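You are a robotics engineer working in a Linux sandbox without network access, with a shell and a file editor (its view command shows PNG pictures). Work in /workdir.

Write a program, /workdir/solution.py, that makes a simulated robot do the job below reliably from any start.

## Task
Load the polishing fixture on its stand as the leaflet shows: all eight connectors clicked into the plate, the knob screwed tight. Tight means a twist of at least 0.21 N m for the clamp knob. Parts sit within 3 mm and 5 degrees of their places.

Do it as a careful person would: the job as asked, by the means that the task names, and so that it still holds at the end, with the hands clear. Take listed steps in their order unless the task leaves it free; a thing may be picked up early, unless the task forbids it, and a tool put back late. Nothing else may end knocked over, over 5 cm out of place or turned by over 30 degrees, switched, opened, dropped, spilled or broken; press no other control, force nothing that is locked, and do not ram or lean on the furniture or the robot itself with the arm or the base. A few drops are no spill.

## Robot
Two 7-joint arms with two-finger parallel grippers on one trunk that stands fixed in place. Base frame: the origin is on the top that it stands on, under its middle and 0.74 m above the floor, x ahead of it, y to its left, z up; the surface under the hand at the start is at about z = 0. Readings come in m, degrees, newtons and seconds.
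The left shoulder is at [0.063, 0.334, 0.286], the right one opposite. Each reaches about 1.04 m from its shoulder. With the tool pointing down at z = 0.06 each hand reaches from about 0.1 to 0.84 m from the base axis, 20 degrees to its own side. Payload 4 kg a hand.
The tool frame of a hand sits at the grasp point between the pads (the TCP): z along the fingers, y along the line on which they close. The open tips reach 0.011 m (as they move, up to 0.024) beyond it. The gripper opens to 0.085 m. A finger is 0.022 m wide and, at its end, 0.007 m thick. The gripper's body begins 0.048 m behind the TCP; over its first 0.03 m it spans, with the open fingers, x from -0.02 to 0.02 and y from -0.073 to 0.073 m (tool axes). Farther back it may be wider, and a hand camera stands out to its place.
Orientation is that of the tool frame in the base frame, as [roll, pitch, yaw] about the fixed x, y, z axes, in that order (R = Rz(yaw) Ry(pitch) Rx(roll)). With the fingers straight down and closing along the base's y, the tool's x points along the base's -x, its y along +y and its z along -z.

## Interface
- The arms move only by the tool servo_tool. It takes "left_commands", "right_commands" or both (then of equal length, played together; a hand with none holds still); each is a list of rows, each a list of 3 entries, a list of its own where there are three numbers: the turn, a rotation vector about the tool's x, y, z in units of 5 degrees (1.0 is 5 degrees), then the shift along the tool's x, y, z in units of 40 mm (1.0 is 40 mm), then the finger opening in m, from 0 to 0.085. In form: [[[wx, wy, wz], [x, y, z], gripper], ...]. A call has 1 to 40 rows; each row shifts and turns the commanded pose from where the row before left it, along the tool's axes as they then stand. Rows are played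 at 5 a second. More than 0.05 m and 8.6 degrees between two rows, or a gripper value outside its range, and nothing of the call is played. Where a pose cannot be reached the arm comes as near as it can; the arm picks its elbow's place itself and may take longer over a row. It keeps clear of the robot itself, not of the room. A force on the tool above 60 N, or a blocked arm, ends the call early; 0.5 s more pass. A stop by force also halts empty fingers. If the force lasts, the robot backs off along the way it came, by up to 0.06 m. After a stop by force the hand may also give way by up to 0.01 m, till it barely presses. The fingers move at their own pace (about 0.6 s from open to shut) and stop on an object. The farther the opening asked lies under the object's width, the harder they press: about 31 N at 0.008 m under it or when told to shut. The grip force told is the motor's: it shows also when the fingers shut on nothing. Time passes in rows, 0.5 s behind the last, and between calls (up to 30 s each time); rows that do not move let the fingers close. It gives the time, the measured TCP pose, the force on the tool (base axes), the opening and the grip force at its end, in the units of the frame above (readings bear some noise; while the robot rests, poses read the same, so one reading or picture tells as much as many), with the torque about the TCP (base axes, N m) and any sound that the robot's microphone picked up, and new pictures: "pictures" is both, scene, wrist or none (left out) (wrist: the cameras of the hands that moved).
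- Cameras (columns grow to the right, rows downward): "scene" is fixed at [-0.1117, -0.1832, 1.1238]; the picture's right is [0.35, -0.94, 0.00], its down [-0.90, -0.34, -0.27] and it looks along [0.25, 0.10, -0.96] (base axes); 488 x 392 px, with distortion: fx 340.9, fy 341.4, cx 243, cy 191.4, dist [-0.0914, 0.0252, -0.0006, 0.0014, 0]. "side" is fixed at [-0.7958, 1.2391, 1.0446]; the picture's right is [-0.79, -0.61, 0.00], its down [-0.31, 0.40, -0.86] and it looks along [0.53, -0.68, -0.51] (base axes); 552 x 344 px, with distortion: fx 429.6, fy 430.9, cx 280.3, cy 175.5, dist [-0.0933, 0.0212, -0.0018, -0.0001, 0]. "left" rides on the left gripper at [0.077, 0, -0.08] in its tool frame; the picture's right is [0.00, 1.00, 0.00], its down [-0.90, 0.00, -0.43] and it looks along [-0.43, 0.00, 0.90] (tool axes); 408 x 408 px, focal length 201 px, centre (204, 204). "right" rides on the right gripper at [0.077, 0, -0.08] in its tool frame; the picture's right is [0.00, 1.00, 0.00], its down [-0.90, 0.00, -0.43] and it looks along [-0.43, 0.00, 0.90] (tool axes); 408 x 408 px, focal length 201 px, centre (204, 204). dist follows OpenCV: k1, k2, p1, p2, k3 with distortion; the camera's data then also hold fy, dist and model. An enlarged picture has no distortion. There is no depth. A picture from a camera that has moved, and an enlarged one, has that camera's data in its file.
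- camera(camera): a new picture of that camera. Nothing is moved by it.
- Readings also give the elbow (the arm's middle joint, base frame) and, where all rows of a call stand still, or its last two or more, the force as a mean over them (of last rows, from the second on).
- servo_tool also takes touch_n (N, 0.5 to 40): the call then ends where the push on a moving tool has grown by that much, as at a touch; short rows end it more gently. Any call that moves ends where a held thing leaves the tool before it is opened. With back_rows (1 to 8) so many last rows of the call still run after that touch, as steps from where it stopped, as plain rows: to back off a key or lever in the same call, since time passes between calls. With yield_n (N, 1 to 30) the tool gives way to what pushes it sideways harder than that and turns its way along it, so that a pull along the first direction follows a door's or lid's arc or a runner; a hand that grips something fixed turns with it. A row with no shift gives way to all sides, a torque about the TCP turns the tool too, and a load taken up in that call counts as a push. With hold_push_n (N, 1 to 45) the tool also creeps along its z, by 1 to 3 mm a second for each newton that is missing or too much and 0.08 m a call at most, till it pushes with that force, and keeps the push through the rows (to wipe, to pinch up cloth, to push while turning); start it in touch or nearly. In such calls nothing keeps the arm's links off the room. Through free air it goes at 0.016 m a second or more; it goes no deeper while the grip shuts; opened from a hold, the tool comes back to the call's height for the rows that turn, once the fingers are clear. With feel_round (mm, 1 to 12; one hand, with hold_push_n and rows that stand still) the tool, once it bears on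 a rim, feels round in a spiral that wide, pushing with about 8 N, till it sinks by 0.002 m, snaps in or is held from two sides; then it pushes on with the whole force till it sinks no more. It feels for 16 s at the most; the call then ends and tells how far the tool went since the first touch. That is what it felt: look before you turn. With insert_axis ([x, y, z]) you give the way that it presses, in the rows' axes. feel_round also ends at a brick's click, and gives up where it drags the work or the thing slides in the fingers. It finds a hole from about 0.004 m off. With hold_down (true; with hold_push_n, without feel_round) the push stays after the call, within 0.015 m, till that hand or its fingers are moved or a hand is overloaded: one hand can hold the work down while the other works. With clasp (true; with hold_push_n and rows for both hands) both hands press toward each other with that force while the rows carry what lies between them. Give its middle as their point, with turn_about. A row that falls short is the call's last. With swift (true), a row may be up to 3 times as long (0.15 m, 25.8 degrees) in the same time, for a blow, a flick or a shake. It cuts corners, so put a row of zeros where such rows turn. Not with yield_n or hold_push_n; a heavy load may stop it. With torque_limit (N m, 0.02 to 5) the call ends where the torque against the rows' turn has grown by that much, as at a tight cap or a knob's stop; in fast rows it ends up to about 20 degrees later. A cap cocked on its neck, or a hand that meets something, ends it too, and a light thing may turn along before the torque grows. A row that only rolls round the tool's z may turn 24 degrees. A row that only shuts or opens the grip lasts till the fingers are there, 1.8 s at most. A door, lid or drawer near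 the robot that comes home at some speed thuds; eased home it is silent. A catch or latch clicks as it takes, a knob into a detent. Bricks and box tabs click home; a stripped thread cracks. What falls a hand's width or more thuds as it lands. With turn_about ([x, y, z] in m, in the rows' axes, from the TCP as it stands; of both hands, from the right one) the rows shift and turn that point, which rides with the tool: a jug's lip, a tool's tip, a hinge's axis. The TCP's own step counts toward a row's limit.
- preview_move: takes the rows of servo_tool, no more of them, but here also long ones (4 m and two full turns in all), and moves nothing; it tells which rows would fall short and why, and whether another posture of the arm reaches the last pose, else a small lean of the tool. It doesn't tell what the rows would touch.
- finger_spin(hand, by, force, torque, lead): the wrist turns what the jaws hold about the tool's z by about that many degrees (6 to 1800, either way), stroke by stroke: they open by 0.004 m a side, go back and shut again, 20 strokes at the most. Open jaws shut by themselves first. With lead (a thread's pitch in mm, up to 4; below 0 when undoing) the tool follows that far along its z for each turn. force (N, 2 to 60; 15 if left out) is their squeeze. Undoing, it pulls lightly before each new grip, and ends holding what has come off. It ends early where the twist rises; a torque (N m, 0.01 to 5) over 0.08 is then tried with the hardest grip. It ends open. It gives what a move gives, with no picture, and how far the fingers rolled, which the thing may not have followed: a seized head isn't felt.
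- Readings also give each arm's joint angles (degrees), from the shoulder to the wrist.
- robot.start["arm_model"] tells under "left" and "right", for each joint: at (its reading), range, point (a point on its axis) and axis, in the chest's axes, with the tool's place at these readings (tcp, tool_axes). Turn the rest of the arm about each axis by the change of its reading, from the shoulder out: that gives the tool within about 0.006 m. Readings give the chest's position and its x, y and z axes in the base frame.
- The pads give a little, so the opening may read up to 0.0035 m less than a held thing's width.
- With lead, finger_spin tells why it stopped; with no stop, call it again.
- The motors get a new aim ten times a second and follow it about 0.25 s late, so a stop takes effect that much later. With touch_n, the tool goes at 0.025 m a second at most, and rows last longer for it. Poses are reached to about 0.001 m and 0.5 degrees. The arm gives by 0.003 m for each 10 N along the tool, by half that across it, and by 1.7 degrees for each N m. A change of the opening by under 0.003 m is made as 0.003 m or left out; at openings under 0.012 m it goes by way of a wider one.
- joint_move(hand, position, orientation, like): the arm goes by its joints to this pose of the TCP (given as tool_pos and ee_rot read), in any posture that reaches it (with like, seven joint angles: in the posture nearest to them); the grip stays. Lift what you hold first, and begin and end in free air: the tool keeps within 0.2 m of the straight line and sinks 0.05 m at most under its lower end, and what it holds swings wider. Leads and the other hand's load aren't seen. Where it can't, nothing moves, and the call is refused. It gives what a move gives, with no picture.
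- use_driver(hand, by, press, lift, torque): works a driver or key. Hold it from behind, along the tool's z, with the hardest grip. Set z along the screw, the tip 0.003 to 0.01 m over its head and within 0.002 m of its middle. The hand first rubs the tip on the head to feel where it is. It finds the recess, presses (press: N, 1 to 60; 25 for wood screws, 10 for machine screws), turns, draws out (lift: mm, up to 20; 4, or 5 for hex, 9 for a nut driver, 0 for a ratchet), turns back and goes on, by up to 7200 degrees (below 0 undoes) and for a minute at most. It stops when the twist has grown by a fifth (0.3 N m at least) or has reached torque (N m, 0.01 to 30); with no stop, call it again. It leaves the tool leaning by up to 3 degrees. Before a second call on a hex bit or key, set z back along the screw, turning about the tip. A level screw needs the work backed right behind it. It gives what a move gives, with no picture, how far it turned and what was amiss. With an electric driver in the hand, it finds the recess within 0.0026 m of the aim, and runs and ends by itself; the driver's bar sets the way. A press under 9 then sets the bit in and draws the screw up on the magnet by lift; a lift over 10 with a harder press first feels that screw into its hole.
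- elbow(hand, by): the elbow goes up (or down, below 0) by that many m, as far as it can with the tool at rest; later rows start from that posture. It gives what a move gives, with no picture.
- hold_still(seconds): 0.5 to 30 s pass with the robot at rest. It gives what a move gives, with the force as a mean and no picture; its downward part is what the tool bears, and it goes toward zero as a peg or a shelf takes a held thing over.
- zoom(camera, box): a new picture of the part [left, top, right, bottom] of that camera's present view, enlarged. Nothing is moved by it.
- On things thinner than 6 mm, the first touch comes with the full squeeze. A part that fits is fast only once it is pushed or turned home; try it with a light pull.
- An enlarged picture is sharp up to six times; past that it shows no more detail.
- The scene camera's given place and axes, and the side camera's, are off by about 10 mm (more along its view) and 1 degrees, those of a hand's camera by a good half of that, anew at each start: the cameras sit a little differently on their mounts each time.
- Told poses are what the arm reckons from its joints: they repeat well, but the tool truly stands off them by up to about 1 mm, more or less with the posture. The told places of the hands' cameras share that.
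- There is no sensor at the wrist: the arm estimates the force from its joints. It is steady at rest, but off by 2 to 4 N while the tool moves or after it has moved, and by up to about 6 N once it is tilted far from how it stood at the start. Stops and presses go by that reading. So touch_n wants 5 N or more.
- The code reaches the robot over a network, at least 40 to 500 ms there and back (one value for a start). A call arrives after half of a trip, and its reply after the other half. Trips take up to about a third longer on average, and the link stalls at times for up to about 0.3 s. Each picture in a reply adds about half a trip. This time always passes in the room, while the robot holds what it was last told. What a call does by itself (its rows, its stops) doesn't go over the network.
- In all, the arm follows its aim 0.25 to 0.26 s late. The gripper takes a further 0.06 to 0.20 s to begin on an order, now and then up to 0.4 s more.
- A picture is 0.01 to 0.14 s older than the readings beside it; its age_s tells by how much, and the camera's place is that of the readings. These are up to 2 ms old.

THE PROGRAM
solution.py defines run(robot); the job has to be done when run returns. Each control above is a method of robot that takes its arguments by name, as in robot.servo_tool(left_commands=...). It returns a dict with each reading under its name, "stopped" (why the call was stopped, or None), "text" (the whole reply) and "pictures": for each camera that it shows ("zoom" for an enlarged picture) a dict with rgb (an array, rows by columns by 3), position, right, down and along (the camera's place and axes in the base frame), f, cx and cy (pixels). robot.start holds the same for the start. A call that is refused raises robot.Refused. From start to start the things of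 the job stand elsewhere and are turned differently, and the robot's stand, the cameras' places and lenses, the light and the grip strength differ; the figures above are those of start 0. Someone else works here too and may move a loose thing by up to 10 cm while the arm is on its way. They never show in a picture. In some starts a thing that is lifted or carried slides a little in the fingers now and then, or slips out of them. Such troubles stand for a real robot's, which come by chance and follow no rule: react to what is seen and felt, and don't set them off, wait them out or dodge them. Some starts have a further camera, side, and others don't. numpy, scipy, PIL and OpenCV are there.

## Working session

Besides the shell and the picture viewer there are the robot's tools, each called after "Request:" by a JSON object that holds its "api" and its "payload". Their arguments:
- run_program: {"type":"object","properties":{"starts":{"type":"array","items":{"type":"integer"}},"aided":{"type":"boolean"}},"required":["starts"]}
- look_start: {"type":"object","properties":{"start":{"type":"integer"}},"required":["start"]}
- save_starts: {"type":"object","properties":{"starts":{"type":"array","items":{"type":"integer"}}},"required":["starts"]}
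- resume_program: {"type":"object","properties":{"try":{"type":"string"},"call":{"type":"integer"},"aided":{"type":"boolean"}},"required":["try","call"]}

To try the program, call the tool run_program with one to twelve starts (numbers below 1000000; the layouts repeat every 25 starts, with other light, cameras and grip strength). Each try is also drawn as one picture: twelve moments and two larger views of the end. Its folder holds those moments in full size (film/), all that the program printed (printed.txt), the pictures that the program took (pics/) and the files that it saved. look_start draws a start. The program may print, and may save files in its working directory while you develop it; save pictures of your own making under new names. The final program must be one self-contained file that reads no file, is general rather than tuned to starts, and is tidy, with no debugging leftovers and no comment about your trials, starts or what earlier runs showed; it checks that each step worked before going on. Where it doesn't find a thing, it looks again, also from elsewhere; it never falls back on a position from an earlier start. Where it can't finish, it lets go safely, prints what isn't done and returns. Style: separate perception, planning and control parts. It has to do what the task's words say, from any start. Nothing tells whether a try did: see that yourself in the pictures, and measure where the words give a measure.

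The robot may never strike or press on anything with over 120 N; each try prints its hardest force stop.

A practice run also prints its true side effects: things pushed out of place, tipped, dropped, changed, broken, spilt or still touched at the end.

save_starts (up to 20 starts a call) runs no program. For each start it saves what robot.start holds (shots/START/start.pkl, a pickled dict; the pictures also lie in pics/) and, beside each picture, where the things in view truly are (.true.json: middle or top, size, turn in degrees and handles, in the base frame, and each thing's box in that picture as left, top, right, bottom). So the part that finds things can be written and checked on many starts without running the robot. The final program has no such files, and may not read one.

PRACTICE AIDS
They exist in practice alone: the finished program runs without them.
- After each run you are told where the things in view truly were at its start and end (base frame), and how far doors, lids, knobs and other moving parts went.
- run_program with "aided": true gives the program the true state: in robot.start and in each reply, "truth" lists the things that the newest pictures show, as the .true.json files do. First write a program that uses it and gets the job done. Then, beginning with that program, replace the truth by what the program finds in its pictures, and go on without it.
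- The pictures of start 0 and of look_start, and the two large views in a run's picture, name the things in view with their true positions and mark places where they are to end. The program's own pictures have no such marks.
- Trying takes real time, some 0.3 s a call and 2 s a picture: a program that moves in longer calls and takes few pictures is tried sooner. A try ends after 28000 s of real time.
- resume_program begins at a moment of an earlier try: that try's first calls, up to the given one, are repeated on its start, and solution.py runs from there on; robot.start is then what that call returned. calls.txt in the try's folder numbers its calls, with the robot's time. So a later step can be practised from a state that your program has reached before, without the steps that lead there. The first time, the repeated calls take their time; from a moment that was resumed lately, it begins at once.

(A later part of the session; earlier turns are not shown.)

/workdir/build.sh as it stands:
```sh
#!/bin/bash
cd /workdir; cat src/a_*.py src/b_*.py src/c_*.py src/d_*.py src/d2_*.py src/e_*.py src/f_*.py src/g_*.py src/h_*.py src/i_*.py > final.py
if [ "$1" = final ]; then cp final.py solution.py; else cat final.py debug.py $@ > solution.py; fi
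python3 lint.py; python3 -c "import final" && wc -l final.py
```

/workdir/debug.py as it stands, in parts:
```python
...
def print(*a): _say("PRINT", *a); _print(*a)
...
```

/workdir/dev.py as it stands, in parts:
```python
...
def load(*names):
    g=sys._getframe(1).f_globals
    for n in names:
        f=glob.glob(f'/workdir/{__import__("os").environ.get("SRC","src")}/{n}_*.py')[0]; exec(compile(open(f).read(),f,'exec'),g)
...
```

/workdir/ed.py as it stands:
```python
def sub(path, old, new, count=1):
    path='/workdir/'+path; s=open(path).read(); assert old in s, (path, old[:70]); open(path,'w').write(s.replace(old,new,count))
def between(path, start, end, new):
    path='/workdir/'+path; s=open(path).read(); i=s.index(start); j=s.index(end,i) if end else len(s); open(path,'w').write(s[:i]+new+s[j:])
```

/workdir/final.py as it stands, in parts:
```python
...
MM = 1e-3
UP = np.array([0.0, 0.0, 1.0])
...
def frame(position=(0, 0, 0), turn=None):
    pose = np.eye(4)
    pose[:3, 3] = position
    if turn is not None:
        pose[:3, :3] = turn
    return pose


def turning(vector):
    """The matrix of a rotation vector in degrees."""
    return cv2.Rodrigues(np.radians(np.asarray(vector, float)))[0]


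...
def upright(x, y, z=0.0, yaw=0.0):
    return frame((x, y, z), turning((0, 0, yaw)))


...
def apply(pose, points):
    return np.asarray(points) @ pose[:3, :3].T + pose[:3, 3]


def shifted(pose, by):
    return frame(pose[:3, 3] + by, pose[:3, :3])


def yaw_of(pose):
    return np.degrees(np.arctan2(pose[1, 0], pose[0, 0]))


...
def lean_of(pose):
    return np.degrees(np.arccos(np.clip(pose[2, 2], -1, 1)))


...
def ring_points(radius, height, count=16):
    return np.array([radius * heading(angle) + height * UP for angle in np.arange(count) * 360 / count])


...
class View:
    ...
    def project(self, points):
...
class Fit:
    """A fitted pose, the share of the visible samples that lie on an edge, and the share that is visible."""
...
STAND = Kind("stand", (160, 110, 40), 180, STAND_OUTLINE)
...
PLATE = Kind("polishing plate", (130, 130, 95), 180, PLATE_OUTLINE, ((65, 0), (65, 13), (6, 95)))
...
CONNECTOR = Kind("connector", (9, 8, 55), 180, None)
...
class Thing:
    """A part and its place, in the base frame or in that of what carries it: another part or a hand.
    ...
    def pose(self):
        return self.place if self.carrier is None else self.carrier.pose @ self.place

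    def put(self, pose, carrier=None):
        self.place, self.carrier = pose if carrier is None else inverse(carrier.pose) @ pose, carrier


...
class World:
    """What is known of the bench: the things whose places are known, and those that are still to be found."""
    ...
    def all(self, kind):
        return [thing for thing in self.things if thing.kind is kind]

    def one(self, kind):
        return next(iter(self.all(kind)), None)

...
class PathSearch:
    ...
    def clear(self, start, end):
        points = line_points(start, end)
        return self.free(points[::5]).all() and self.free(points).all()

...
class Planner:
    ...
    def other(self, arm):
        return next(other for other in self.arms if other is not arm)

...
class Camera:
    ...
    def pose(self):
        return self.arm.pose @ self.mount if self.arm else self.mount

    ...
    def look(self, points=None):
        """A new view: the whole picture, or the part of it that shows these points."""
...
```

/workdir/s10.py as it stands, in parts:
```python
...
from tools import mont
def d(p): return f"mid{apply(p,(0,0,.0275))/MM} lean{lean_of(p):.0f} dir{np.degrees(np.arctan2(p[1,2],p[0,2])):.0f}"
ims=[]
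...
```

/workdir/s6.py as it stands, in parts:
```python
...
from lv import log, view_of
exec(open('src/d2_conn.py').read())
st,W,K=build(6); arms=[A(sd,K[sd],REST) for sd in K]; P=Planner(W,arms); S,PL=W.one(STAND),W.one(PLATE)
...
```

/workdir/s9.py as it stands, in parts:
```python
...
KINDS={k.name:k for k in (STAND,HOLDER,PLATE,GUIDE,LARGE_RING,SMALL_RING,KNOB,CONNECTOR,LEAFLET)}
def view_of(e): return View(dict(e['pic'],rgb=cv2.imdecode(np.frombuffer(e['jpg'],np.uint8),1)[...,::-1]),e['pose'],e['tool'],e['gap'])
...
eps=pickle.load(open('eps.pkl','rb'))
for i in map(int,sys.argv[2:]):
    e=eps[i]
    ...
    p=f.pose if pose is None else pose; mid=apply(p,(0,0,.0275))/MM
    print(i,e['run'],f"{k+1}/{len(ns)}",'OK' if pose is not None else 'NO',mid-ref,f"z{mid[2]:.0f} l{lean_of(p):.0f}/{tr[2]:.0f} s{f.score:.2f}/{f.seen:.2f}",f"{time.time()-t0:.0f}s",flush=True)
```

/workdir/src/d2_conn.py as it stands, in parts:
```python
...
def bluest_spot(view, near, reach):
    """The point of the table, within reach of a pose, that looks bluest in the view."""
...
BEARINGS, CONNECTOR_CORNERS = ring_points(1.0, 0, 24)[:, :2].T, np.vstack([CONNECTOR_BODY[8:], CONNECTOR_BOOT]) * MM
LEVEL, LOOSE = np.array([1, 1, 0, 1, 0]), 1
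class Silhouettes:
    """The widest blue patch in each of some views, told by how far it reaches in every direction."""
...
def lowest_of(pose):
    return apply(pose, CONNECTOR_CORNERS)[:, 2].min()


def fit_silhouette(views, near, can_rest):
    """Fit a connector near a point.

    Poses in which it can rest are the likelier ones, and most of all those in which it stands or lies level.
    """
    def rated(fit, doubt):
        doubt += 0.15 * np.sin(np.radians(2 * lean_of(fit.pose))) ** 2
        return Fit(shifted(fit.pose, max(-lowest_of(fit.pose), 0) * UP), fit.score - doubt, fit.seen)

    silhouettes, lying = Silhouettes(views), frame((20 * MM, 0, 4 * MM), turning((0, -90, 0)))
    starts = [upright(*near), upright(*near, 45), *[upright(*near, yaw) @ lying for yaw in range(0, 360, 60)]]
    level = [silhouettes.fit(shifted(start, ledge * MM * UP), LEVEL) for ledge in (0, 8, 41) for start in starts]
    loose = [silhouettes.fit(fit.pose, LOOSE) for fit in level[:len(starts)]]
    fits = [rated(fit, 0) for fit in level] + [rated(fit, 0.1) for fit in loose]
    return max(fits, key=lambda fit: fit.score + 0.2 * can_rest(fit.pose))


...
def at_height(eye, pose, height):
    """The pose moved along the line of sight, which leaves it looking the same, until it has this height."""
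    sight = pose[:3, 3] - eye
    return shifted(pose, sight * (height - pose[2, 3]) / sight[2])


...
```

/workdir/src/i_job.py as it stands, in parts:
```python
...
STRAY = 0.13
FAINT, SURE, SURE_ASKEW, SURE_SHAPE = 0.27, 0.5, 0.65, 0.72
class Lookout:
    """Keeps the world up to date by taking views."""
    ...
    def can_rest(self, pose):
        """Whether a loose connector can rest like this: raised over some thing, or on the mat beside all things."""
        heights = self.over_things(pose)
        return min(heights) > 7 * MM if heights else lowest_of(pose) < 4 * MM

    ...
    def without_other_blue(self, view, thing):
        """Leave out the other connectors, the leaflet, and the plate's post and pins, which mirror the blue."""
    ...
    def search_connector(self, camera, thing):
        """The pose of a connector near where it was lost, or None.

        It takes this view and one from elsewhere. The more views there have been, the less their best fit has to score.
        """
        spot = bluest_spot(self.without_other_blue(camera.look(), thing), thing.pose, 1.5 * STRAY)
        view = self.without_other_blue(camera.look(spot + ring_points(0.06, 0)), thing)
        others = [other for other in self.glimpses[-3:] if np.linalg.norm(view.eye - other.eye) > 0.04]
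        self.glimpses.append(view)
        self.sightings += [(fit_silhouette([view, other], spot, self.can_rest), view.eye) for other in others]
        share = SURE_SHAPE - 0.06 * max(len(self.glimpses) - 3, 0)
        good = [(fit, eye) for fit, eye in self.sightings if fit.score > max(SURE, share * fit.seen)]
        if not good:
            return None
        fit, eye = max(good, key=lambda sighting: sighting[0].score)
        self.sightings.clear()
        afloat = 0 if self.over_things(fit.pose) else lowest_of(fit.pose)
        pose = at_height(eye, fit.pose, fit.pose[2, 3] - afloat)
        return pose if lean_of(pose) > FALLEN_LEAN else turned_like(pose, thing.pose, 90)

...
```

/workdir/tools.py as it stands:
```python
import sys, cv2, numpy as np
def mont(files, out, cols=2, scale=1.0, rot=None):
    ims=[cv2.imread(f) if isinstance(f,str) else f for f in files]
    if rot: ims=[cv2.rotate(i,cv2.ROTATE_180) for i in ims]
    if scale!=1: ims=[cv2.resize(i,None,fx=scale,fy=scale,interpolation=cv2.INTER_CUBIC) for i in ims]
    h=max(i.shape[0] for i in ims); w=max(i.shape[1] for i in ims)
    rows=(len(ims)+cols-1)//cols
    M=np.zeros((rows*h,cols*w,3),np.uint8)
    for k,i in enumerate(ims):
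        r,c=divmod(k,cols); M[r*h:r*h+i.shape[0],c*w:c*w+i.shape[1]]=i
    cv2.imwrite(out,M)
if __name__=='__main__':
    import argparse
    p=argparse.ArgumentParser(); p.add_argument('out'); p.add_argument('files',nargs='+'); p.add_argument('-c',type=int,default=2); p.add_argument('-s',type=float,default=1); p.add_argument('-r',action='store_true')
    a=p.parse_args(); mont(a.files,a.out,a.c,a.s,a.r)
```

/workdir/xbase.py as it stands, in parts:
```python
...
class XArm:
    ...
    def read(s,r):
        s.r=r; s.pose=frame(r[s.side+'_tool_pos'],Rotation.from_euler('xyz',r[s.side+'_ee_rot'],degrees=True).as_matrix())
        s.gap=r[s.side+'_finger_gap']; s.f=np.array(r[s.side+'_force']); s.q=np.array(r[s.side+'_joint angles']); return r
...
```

View /workdir/v/a.png

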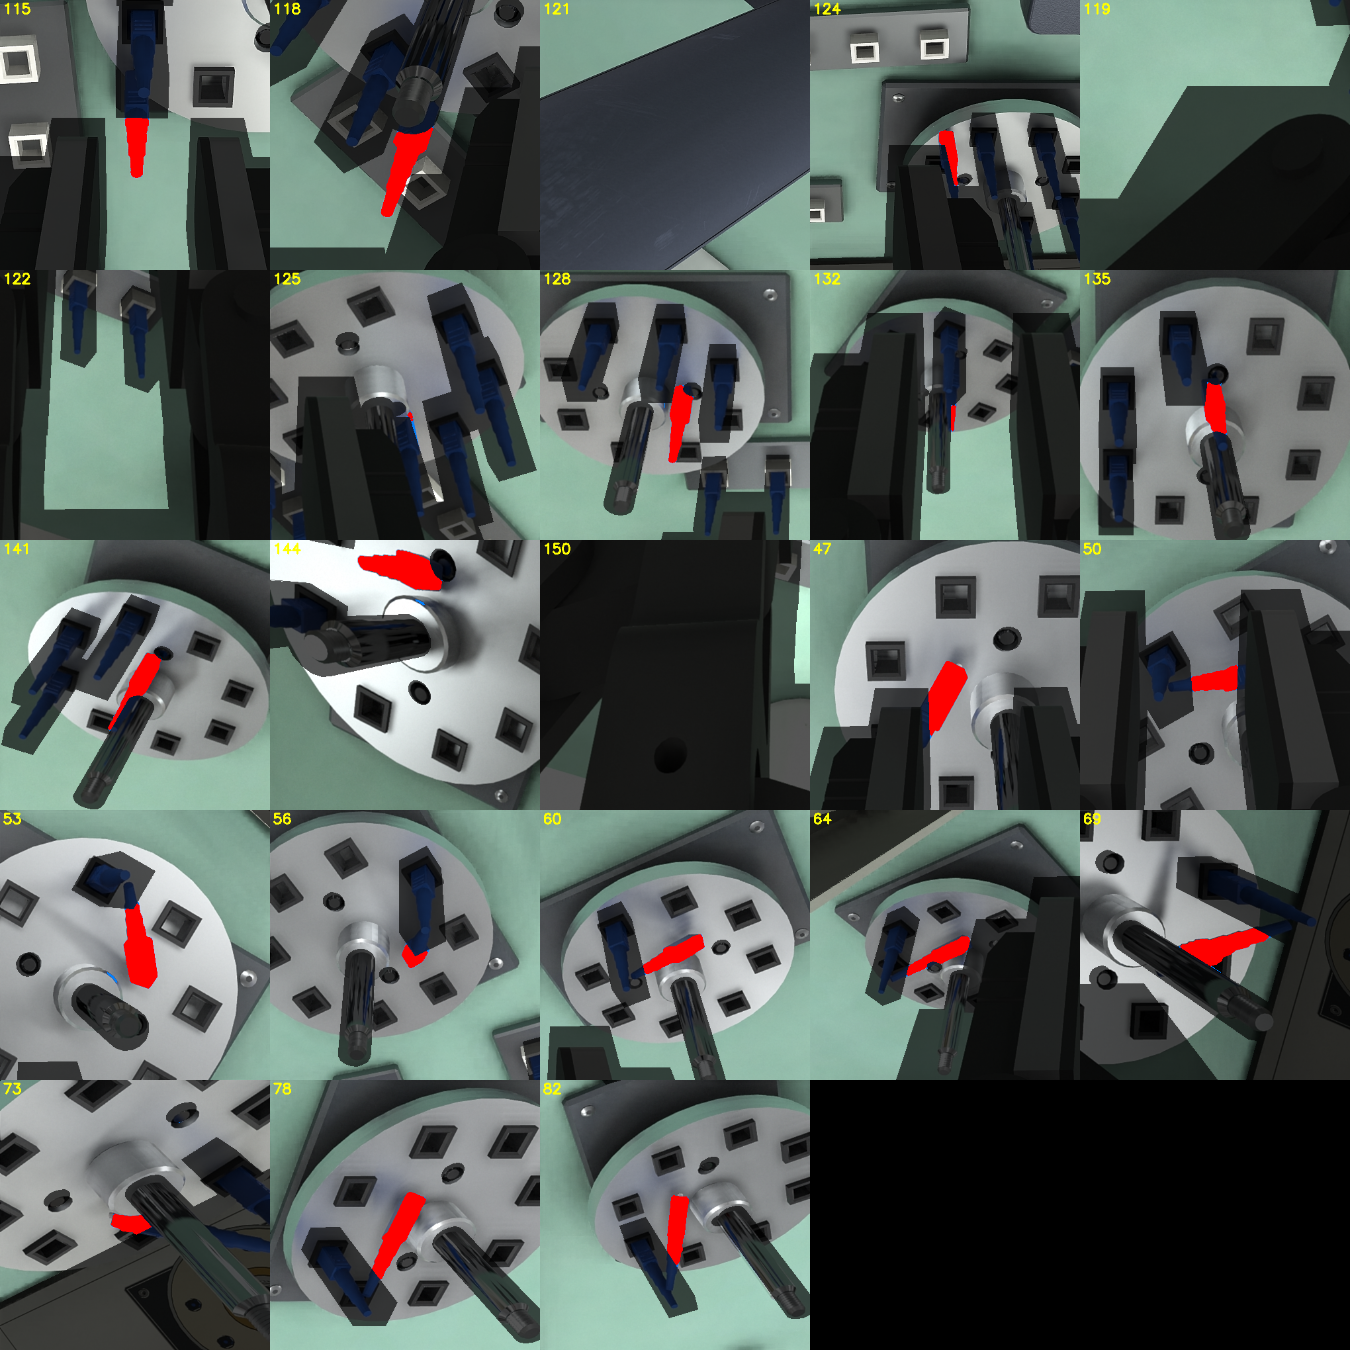

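```bash
cd /workdir && cat > t.py <<'E'
from ed import *
between('src/i_job.py','''        It takes this view and one from elsewhere.''','''        afloat = 0 if''','''        It takes this view and one from elsewhere, or several at once, since each may show only a piece.
        The more views there have been, the less their best fit has to score.
        """
        spot = bluest_spot(self.without_other_blue(camera.look(), thing), thing.pose, 1.5 * STRAY)
        view = self.without_other_blue(camera.look(spot + ring_points(0.06, 0)), thing)
        others = [other for other in self.glimpses
                  if np.linalg.norm(view.eye - other.eye) > 0.04 and Silhouettes([other]).are_seen]
        self.glimpses.append(view)
        groups = [[view, other] for other in others[-3:]] + [[view, *others[-4:]]] * (len(others) > 1)
        self.sightings += [(fit_silhouette(views, spot, self.can_rest), views) for views in groups]
        share = SURE_SHAPE - 0.06 * max(len(self.glimpses) - 3, 0)
        good = [(fit, views) for fit, views in self.sightings if fit.score > max(2 * SURE / len(views), share * fit.seen)]
        if not good:
            return None
        fit, views = max(good, key=lambda sighting: sighting[0].score * len(sighting[1]))
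        self.sightings.clear()
''')
sub('src/i_job.py','pose = at_height(eye, fit.pose, fit.pose[2, 3] - afloat)','pose = at_height(views[0].eye, fit.pose, fit.pose[2, 3] - afloat)')
E
python3 t.py && ./build.sh | tail -3 && python3 s10.py final 141 147 142 124 118 33
```

```text
long lines []
DUPLICATES []
2443 final.py
141 [([0.209, -0.042, 0.069], -88.0, 0)]
   118 mid[180.4 -64.8  35.5] lean0 dir0 s0.25/0.50
   124 mid[233.6 -37.7  45. ] lean90 dir12 s0.24/0.27
   124 mid[269.3 -30.7  12. ] lean90 dir13 s0.30/0.33
147 [([0.258, -0.022, 0.069], -84.0, 0)]
   135 mid[256.5 -22.   68.5] lean0 dir0 s0.31/0.33
   135 mid[256.5 -21.9  68.5] lean0 dir0 s0.25/0.38
   141 mid[256.8 -22.1  68.5] lean0 dir0 s0.37/0.46
   141 mid[258.8 -20.5  68.5] lean0 dir0 s0.31/0.42
   141 mid[258.3 -24.7  70.9] lean2 dir-2 s0.21/0.31
   144 mid[256.9 -21.7  69.5] lean0 dir135 s0.34/0.60
   144 mid[257.4 -21.6  68.6] lean1 dir-179 s0.33/0.44
   144 mid[272.7 -14.9  35.5] lean0 dir0 s0.31/0.60
   144 mid[257.3 -22.   68.9] lean1 dir112 s0.22/0.42
  accepted
142 [([0.286, -0.202, 0.063], -78.0, 50)]
   50 mid[ 284.2 -192.3   45. ] lean90 dir66 s0.26/0.27
   53 mid[ 275.4 -213.3   68.5] lean0 dir0 s0.38/1.00
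   53 mid[ 282.  -201.4   35.5] lean0 dir0 s0.22/0.96
   56 mid[ 275.7 -213.1   68.5] lean0 dir0 s0.26/0.77
   60 mid[ 284.7 -197.3   45. ] lean90 dir-122 s0.20/0.50
   60 mid[ 276.4 -211.    35.5] lean0 dir0 s0.22/0.73
   69 mid[ 291.7 -211.4   68.5] lean0 dir0 s0.21/0.73
   78 mid[ 275.9 -194.3   53.8] lean87 dir92 s0.21/0.48
   78 mid[ 245.4 -168.8   12. ] lean90 dir88 s0.23/0.27
   82 mid[ 279.8 -184.6   45. ] lean90 dir77 s0.27/0.52
124 [([0.195, -0.228, 0.046], 12.0, 93)]
   151 mid[ 192.9 -228.7   45. ] lean90 dir95 s0.47/0.48
   154 mid[ 194.5 -228.4   45. ] lean90 dir98 s0.46/0.60
   154 mid[ 194.3 -228.3   45. ] lean90 dir98 s0.47/0.60
   154 mid[ 194.4 -228.5   45. ] lean90 dir98 s0.45/0.56
  accepted
118 [([0.319, 0.049, 0.009], 110.0, 79)]
   40 mid[321.1  52.4  17.9] lean57 dir-168 s0.38/1.00
   50 mid[319.8  48.3  12.9] lean72 dir-158 s0.37/0.75
   50 mid[320.8  54.6  17.1] lean59 dir-175 s0.33/0.77
   50 mid[321.1  52.3  17.7] lean58 dir-168 s0.29/0.85
   53 mid[320.2  48.   11.6] lean76 dir-157 s0.44/1.00
   53 mid[321.   49.3  14.8] lean65 dir-159 s0.34/1.00
   53 mid[320.3  47.9  12. ] lean90 dir-165 s0.38/0.77
   53 mid[320.1  49.8  14. ] lean68 dir-162 s0.33/0.89
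   62 mid[319.1  48.2  12. ] lean90 dir-160 s0.33/1.00
   62 mid[319.2  48.2  12. ] lean90 dir-159 s0.30/0.62
   62 mid[324.4  49.8  20.8] lean47 dir-154 s0.38/1.00
   62 mid[320.6  49.4  15.2] lean65 dir-160 s0.31/0.91
   68 mid[321.2  48.2  12. ] lean90 dir-174 s0.31/0.75
   68 mid[318.   53.    4.5] lean90 dir-168 s0.55/1.00
   68 mid[328.8  50.4  12. ] lean90 dir-166 s0.33/1.00
   68 mid[321.3  47.3  13.5] lean69 dir-153 s0.31/0.90
  accepted
33 [([0.283, -0.005, 0.005], -97.0, 90)]
   51 mid[283.4  -6.2   4.5] lean90 dir89 s0.40/0.77
```

```bash
cd /workdir && cat > t.py <<'E'
from ed import *
between('src/d2_conn.py','    level = [silhouettes.fit(','    fits = [rated(fit, 0)','''    on_mat, on_base, on_plate = ([silhouettes.fit(shifted(start, ledge * MM * UP), LEVEL) for start in starts]
                                 for ledge in (0, 8, 41))
    loose = [silhouettes.fit(fit.pose, LOOSE) for fit in on_mat + on_plate]
''')
sub('src/d2_conn.py','for fit in level] +','for fit in on_mat + on_base + on_plate] +')
E
python3 t.py && ./build.sh | tail -3 && time python3 s10.py final 142
```

```text
long lines []
DUPLICATES []
2444 final.py
142 [([0.286, -0.202, 0.063], -78.0, 50)]
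   50 mid[ 284.2 -192.3   45. ] lean90 dir66 s0.26/0.27
   53 mid[ 275.4 -213.3   68.5] lean0 dir0 s0.38/1.00
   53 mid[ 282.  -201.4   35.5] lean0 dir0 s0.22/0.96
   56 mid[ 285.  -195.6   52.3] lean81 dir63 s0.31/0.52
   60 mid[ 284.7 -197.3   45. ] lean90 dir-122 s0.20/0.50
   60 mid[ 265.7 -197.8   43.3] lean114 dir124 s0.22/0.54
   69 mid[ 291.7 -211.4   68.5] lean0 dir0 s0.21/0.73
   78 mid[ 275.9 -194.3   53.8] lean87 dir92 s0.21/0.48
   78 mid[ 245.4 -168.8   12. ] lean90 dir88 s0.23/0.27
   82 mid[ 282.8 -194.4   50.4] lean93 dir-106 s0.29/0.69
   82 mid[ 287.7 -217.5   73.3] lean27 dir-5 s0.20/0.56
real	1m7.010s
user	1m3.514s
sys	0m0.354s
```

```bash
cd /workdir && cat > s11.py <<'E'
exec(open('s9.py').read().split("for i in map")[0])
from tools import mont
def d(p): return f"mid{apply(p,(0,0,.0275))/MM} lean{lean_of(p):.0f} dir{np.degrees(np.arctan2(p[1,2],p[0,2])):.0f}"
e=eps[142]
lk=Lookout.__new__(Lookout); lk.world=World([Thing(KINDS[n],P) for n,P in e['things']])
pl=lk.world.one(PLATE); st=lk.world.one(STAND); pl.put(upright(*pl.pose[:3,3],yaw_of(st.pose)),st)
for c in lk.world.all(CONNECTOR): c.put(c.pose,st)
thing=Thing(CONNECTOR,frame(e['drop']))
V={n:lk.without_other_blue(view_of(e['views'][n]),thing) for n in e['views'] if n>0}
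for ns in ((47,53),(53,60),(60,64),(47,50,53),(47,50,53,56,60),(53,60,64,78,82)):
    S=Silhouettes([V[n] for n in ns]); res=[]
    for yaw in range(0,360,45):
        p=frame((.286,-.202,.063),turning((0,0,yaw))@turning((0,50,0)))@frame(-.0275*UP); res.append(S.fit(p,LOOSE))
    f=max(res,key=lambda f:f.score); print(ns,d(f.pose),f"{f.score:.2f}/{f.seen:.2f}",lk.can_rest(f.pose))
ims=[]
for n in (47,53,60,64,78,82):
    v=V[n]; im=v.image[...,::-1].astype(np.uint8).copy(); cv2.polylines(im,[cv2.convexHull(v.project(apply(f.pose,CONNECTOR_CORNERS)).astype(np.int32))],True,(0,255,0),1); ims.append(im)
mont(ims,'v/a.png',3,1)
E
python3 s11.py final
```

```text
(47, 53) mid[ 285.2 -202.9   63.9] lean44 dir51 0.41/0.54 True
(53, 60) mid[ 285.7 -201.6   64.6] lean49 dir49 0.38/0.54 True
(60, 64) mid[ 274.1 -192.9   49.6] lean91 dir-87 0.42/0.56 True
(47, 50, 53) mid[ 285.3 -202.8   63.7] lean45 dir51 0.29/0.38 True
(47, 50, 53, 56, 60) mid[ 285.7 -202.8   64.1] lean48 dir48 0.27/0.43 True
(53, 60, 64, 78, 82) mid[ 286.1 -202.4   64.8] lean48 dir47 0.30/0.49 True
```

View /workdir/v/a.png

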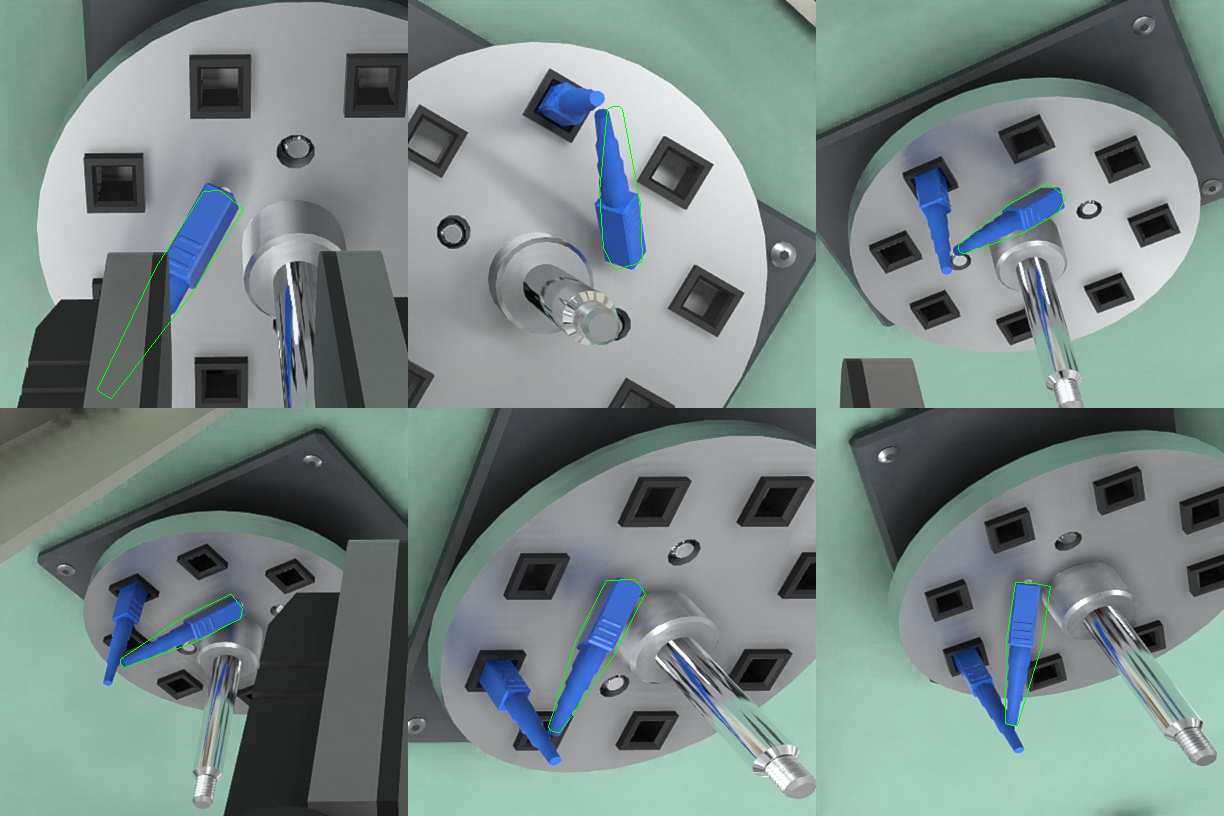

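```bash
cd /workdir && cat > t.py <<'E'
from ed import *
between('src/d2_conn.py','''    Poses in which it can rest are the likelier ones''','''    silhouettes, lying =''','''    Poses in which it can rest are the likelier ones, and most of all those in which it stands or lies level.
    That counts the less, the more views there are.
    """
    def rated(fit, doubt):
        doubt = (doubt + 0.15 * np.sin(np.radians(2 * lean_of(fit.pose))) ** 2) * 2 / len(views)
        return Fit(shifted(fit.pose, max(-lowest_of(fit.pose), 0) * UP), fit.score - doubt, fit.seen)

''')
E
python3 t.py && ./build.sh | tail -3 && N=$(python3 - <<'E'
import pickle,numpy as np
eps=pickle.load(open('eps.pkl','rb')); out=[]
for i,e in enumerate(eps):
    new=[t for t in e['truth'] if not any(np.linalg.norm(np.subtract(t[0],o[0]))<.004 for o in e['old'])]
    if new and e['drop'] is not None and (min(np.linalg.norm(np.multiply(new[-1][0],1e3)-f[2]) for f in e['fits'])<8 or i in (142,)) and i not in (76,): out.append(i)
print(*out)
E
); echo $N; (python3 s9.py final_old $N > s9a.txt 2>&1 &) ; timeout 570 python3 s9.py final $N > s9b.txt 2>&1; paste s9a.txt <(cut -d' ' -f3- s9b.txt) | cut -c1-170
```

```text
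long lines []
DUPLICATES []
2445 final.py
0 1 4 5 6 9 10 11 12 13 14 15 26 32 33 34 52 54 56 57 60 65 66 67 68 69 77 97 98 100 101 102 103 106 107 108 109 110 111 112 113 116 118 119 120 121 124 126 127 128 129 130 131 132 133 134 135 136 137 140 141 142 144 145 147 148
0 045_start10 3/3 OK [ 1.4 -1.6 -2.4] z26 l0/0 s0.93/1.00 2s	3/3 OK [ 1.4 -1.6 -2.4] z26 l0/0 s0.93/1.00 2s
1 045_start10 3/3 OK [ 0.4  1.2 -0.6] z4 l92/90 s0.64/0.77 4s	3/3 OK [ 0.5  1.1 -0.6] z4 l91/90 s0.64/0.77 11s
4 045_start10 2/2 OK [-1.2 -0.3  0.5] z4 l90/90 s0.89/1.00 2s	2/2 OK [-1.2 -0.3  0.5] z4 l90/90 s0.89/1.00 3s
5 045_start11 2/2 OK [-1.2  0.1 -2.4] z26 l0/0 s0.83/1.00 2s	2/2 OK [-1.2  0.1 -2.4] z26 l0/0 s0.83/1.00 3s
6 045_start11 2/4 OK [-0.5  0.5  0.5] z5 l90/90 s0.66/0.77 2s	2/4 OK [-0.5  0.5  0.5] z5 l90/90 s0.66/0.77 3s
9 045_start11 2/2 OK [0.5 0.9 0.7] z5 l90/90 s0.80/1.00 2s	2/2 OK [0.5 0.9 0.7] z5 l90/90 s0.80/1.00 3s
10 045_start12 2/2 OK [ 0.8 -0.9 -0.5] z5 l90/90 s0.97/1.00 2s	2/2 OK [ 0.8 -0.9 -0.5] z5 l90/90 s0.97/1.00 3s
11 045_start12 2/2 OK [ 0.4  0.9 -0.1] z5 l89/90 s0.69/0.81 2s	2/2 OK [ 0.4  0.9 -0.1] z5 l89/90 s0.69/0.81 3s
12 045_start12 2/2 OK [-0.7  0.1 -2.4] z26 l0/0 s0.92/1.00 2s	2/2 OK [-0.7  0.1 -2.4] z26 l0/0 s0.92/1.00 3s
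13 045_start13 3/3 OK [0.1 1.4 1.6] z50 l90/90 s0.84/0.98 5s	3/3 OK [0.1 1.4 1.6] z50 l90/90 s0.84/0.98 12s
14 045_start13 3/3 OK [0.2 1.1 0.5] z5 l90/90 s0.78/1.00 2s	3/3 OK [0.2 1.1 0.5] z5 l90/90 s0.78/1.00 4s
15 045_start13 2/2 OK [ 0.1  0.7 -0.6] z4 l91/90 s0.90/1.00 2s	2/2 OK [ 0.1  0.7 -0.6] z4 l91/90 s0.90/1.00 3s
26 045_start15 2/2 OK [ 0.2  0.2 -0.2] z45 l90/90 s0.72/0.88 2s	2/2 OK [0.1 0.2 0. ] z45 l90/90 s0.82/0.88 3s
32 045_start15 3/3 OK [ 1.2 -0.7 -0.2] z5 l89/90 s0.71/0.85 6s	3/3 OK [ 1.3 -0.4 -0.1] z5 l89/90 s0.71/0.85 11s
33 045_start17 2/2 NO [ 0.4 -1.2 -0.5] z5 l90/90 s0.40/0.77 2s	2/2 NO [ 0.4 -1.2 -0.5] z5 l90/90 s0.40/0.77 2s
34 045_start17 2/2 OK [ 0.1 -0.5  0.5] z5 l90/90 s0.94/1.00 2s	2/2 OK [ 0.1 -0.5  0.5] z5 l90/90 s0.94/1.00 3s
52 045_start17 4/4 OK [-1.3  0.5  0. ] z13 l91/90 s0.70/1.00 13s	4/4 OK [-1.3  0.5  0. ] z13 l91/90 s0.70/1.00 21s
54 045_start19 3/3 OK [-0.1  0.1  0.5] z47 l89/88 s0.65/0.81 5s	3/3 OK [0.1 0.1 0.2] z46 l88/88 s0.67/0.81 12s
56 045_start19 3/3 NO [0.1 0.  2.1] z47 l88/90 s0.41/0.67 5s	2/3 OK [-0.1 -0.   0. ] z45 l90/90 s0.68/0.75 3s
57 045_start19 2/4 OK [ 1.1  0.1 -0.5] z5 l90/90 s0.96/1.00 2s	2/4 OK [ 1.1  0.1 -0.5] z5 l90/90 s0.96/1.00 3s
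60 045_start28 2/2 OK [-0.8  0.2 -1. ] z12 l90/90 s0.94/1.00 2s	2/2 OK [-0.8  0.2 -1. ] z12 l90/90 s0.94/1.00 3s
65 045_start5 3/3 OK [-0.   1.1 -1.7] z67 l0/0 s0.65/0.77 5s	2/3 OK [-0.1 -0.5 -0.5] z68 l0/0 s0.58/0.77 3s
66 045_start5 2/2 OK [-0.3 -0.1  0.5] z5 l90/90 s0.96/1.00 2s	2/2 OK [-0.3 -0.1  0.5] z5 l90/90 s0.96/1.00 3s
67 045_start5 3/4 OK [-1.1  0.2 -0.5] z45 l90/90 s0.64/0.75 6s	2/4 OK [-1.1 -0.1  0. ] z45 l90/90 s0.51/0.52 3s
68 045_start5 6/15 OK [-0.7  0.6  1.1] z46 l88/90 s0.62/0.73 18s	5/15 OK [-1.2  0.4  0. ] z45 l90/90 s0.47/0.50 35s
69 045_start6 5/5 OK [-0.  -0.9  1. ] z12 l90/92 s0.62/1.00 9s	5/5 OK [-0.1  0.1  3.4] z14 l93/92 s0.68/1.00 26s
77 045_start6 2/2 OK [-0.6  0.8 -0.5] z5 l90/90 s0.97/1.00 2s	2/2 OK [-0.6  0.8 -0.5] z5 l90/90 s0.97/1.00 2s
97 045_start8 2/2 OK [-0.4  0.1  0.5] z5 l90/90 s0.50/0.52 2s	2/2 OK [-0.4  0.1  0.5] z5 l90/90 s0.50/0.52 3s
98 045_start8 2/2 OK [-0.5  2.3 -0.5] z4 l90/90 s0.71/0.83 2s	2/2 OK [-0.5  2.3 -0.5] z4 l90/90 s0.71/0.83 2s
100 045_start8 2/2 OK [0.3 0.8 0.5] z4 l90/90 s0.84/1.00 2s	2/2 OK [0.3 0.8 0.5] z4 l90/90 s0.84/1.00 2s
101 045_start9 4/4 OK [ 0.5 -0.3 -0.6] z4 l91/90 s0.88/1.00 2s	4/4 OK [ 0.5 -0.3 -0.6] z4 l91/90 s0.88/1.00 3s
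102 045_start9 2/2 OK [ 0.9  0.9 -0.7] z4 l94/90 s0.53/0.65 2s	2/2 OK [ 0.9  0.9 -0.7] z4 l94/90 s0.53/0.65 2s
103 045_start9 2/2 OK [ 0.3 -0.4  1.1] z5 l89/90 s0.81/1.00 2s	2/2 OK [ 0.3 -0.4  1.1] z5 l89/90 s0.81/1.00 2s
106 046_start0 2/2 OK [-0.6 -0.  -0.5] z5 l90/90 s0.95/1.00 1s	2/2 OK [-0.6 -0.  -0.5] z5 l90/90 s0.95/1.00 3s
107 046_start0 2/2 OK [1.1 0.8 0.5] z8 l81/82 s0.63/0.77 2s	2/2 OK [1.1 0.8 0.5] z8 l81/82 s0.63/0.77 2s
108 046_start0 2/2 OK [0.2 1.1 0.5] z5 l90/90 s0.98/1.00 3s	2/2 OK [0.2 1.1 0.5] z5 l90/90 s0.98/1.00 3s
109 046_start1 2/2 OK [-0.4 -0.3  1.4] z48 l90/89 s0.63/0.77 2s	2/2 OK [-0.4 -0.3  1.4] z48 l90/89 s0.63/0.77 2s
110 046_start1 2/2 OK [-1.3  1.3 -2.3] z26 l1/0 s0.83/1.00 3s	2/2 OK [-1.3  1.3 -2.3] z26 l1/0 s0.83/1.00 3s
111 046_start1 2/2 OK [-0.4 -0.9  0.5] z5 l90/90 s0.92/1.00 4s	2/2 OK [-0.4 -0.9  0.5] z5 l90/90 s0.92/1.00 3s
112 046_start10 3/3 OK [-0.4 -0.6 -2.4] z26 l0/0 s0.88/1.00 3s	3/3 OK [-0.4 -0.6 -2.4] z26 l0/0 s0.88/1.00 2s
113 046_start10 2/2 OK [-0.6  1.1 -0.5] z5 l90/90 s0.90/1.00 2s	2/2 OK [-0.6  1.1 -0.5] z5 l90/90 s0.90/1.00 2s
116 046_start10 3/5 OK [ 0.1 -1.2  0.5] z5 l90/90 s0.93/1.00 2s	3/5 OK [ 0.1 -1.2  0.5] z5 l90/90 s0.93/1.00 2s
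118 046_start12 9/9 OK [-1.   4.  -4.5] z5 l90/79 s0.55/1.00 15s	8/9 OK [1.6 0.4 6.2] z15 l65/79 s0.44/1.00 45s
119 046_start12 2/2 OK [0.3 0.8 0.5] z5 l90/90 s0.94/1.00 2s	2/2 OK [0.3 0.8 0.5] z5 l90/90 s0.94/1.00 2s
120 046_start12 2/2 OK [-0.1 -0.9 -0.5] z5 l90/90 s0.72/0.77 2s	2/2 OK [-0.1 -0.9 -0.5] z5 l90/90 s0.72/0.77 3s
121 046_start14 3/3 OK [0.4 0.6 0.5] z4 l90/90 s0.89/1.00 5s	3/3 OK [0.4 0.6 0.5] z4 l90/90 s0.89/1.00 12s
124 046_start14 4/4 NO [-0.1  0.6  0.8] z47 l92/93 s0.43/0.58 11s	3/4 OK [-0.6 -0.5 -1. ] z45 l90/93 s0.48/0.60 11s
126 046_start16 3/3 OK [-0.2  0.4  0.5] z4 l91/90 s0.87/1.00 6s	3/3 OK [-0.3  0.3  0.5] z5 l90/90 s0.87/1.00 11s
127 046_start16 2/2 OK [ 0.1  0.3 -1. ] z12 l90/90 s0.81/1.00 2s	2/2 OK [ 0.1  0.3 -1. ] z12 l90/90 s0.81/1.00 2s
128 046_start16 2/2 OK [-0.1 -1.7 -0.5] z4 l90/90 s0.89/1.00 2s	2/2 OK [-0.1 -1.7 -0.5] z4 l90/90 s0.89/1.00 3s
129 046_start18 2/4 OK [-0.8  1.6  0.4] z4 l91/90 s0.63/0.85 3s	2/4 OK [-0.7  1.4  0.5] z4 l91/90 s0.64/0.85 3s
130 046_start18 2/4 OK [ 0.7  0.1 -0.5] z5 l90/90 s1.00/1.00 2s	2/4 OK [ 0.7  0.1 -0.5] z5 l90/90 s1.00/1.00 2s
131 046_start18 2/2 OK [ 0.7 -0.6  0.3] z9 l103/104 s0.83/1.00 2s	2/2 OK [ 0.7 -0.6  0.3] z9 l103/104 s0.83/1.00 2s
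132 046_start19 3/3 NO [-1.2  0.9 -0.6] z45 l88/90 s0.32/0.77 2s	3/3 OK [-0.2  0.3  0.6] z47 l92/90 s0.64/0.75 3s
133 046_start19 2/2 OK [-0.2  0.8 -0.5] z5 l90/90 s0.87/0.98 2s	2/2 OK [-0.2  0.8 -0.5] z5 l90/90 s0.87/0.98 3s
134 046_start19 2/2 OK [ 1.4  1.  -0.5] z5 l90/90 s0.86/1.00 2s	2/2 OK [ 1.4  1.  -0.5] z5 l90/90 s0.86/1.00 3s
135 046_start2 2/2 OK [-0.2 -0.8  0.5] z4 l91/90 s0.65/0.77 3s	2/2 OK [-0.2 -0.8  0.5] z4 l91/90 s0.65/0.77 2s
136 046_start2 5/7 OK [-0.9  0.5 -0.5] z4 l90/90 s0.64/0.75 9s	4/7 OK [ 0.8  1.2 -0.6] z4 l91/90 s0.49/0.50 12s
137 046_start2 2/6 OK [0.  0.2 0.5] z5 l90/90 s0.97/1.00 3s	2/6 OK [0.  0.2 0.5] z5 l90/90 s0.97/1.00 2s
140 046_start3 2/4 OK [-0.8  0.3 -0.5] z5 l90/90 s0.61/0.77 2s	2/4 OK [-0.8  0.3 -0.5] z5 l90/90 s0.61/0.77 2s
141 046_start3 4/4 OK [-1.   0.   0.3] z69 l2/0 s0.51/0.75 6s	4/4 NO [ 60.3  11.3 -57. ] z12 l90/0 s0.30/0.33 9s
142 046_start5 10/10 NO [ -7.4   0.7 -21.3] z42 l13/50 s0.25/0.67 39s	10/10 NO [-10.6 -11.3   5.5] z68 l0/50 s0.38/1.00 87s
144 046_start5 2/2 OK [-1.4 -0.5  0.5] z5 l90/90 s0.84/0.92 2s	2/2 OK [-1.4 -0.5  0.5] z5 l90/90 s0.84/0.92 2s
145 046_start6 2/2 OK [-1.3 -0.3  1.4] z5 l88/90 s0.53/0.73 2s	2/2 OK [-1.3 -0.3  1.4] z5 l88/90 s0.53/0.73 3s
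147 046_start6 9/9 NO [-0.9 -0.1 -0. ] z69 l0/0 s0.39/0.79 18s	7/9 OK [ 0.5 -0.6  1.6] z71 l0/0 s0.48/0.62 21s
148 046_start6 4/4 OK [ 0.6  1.5 -2.4] z26 l0/0 s0.69/1.00 10s	4/4 OK [ 0.6  1.5 -2.4] z26 l0/0 s0.69/1.00 22s
```

```bash
cd /workdir && rm -f eps.pkl final_old.py && ./build.sh final | tail -4 && mkdir -p old/src_047 && cp src/*.py old/src_047/ && cmp final.py solution.py && grep -nE "truth|open\(|pickle|debug|start [0-9]|TODO" solution.py; awk 'length>122' solution.py | wc -l; md5sum solution.py
```

```text
unused attrs []
long lines []
DUPLICATES []
2445 final.py
1
9bc62b675dadc16819e52e5c92f89ec5  solution.py
```

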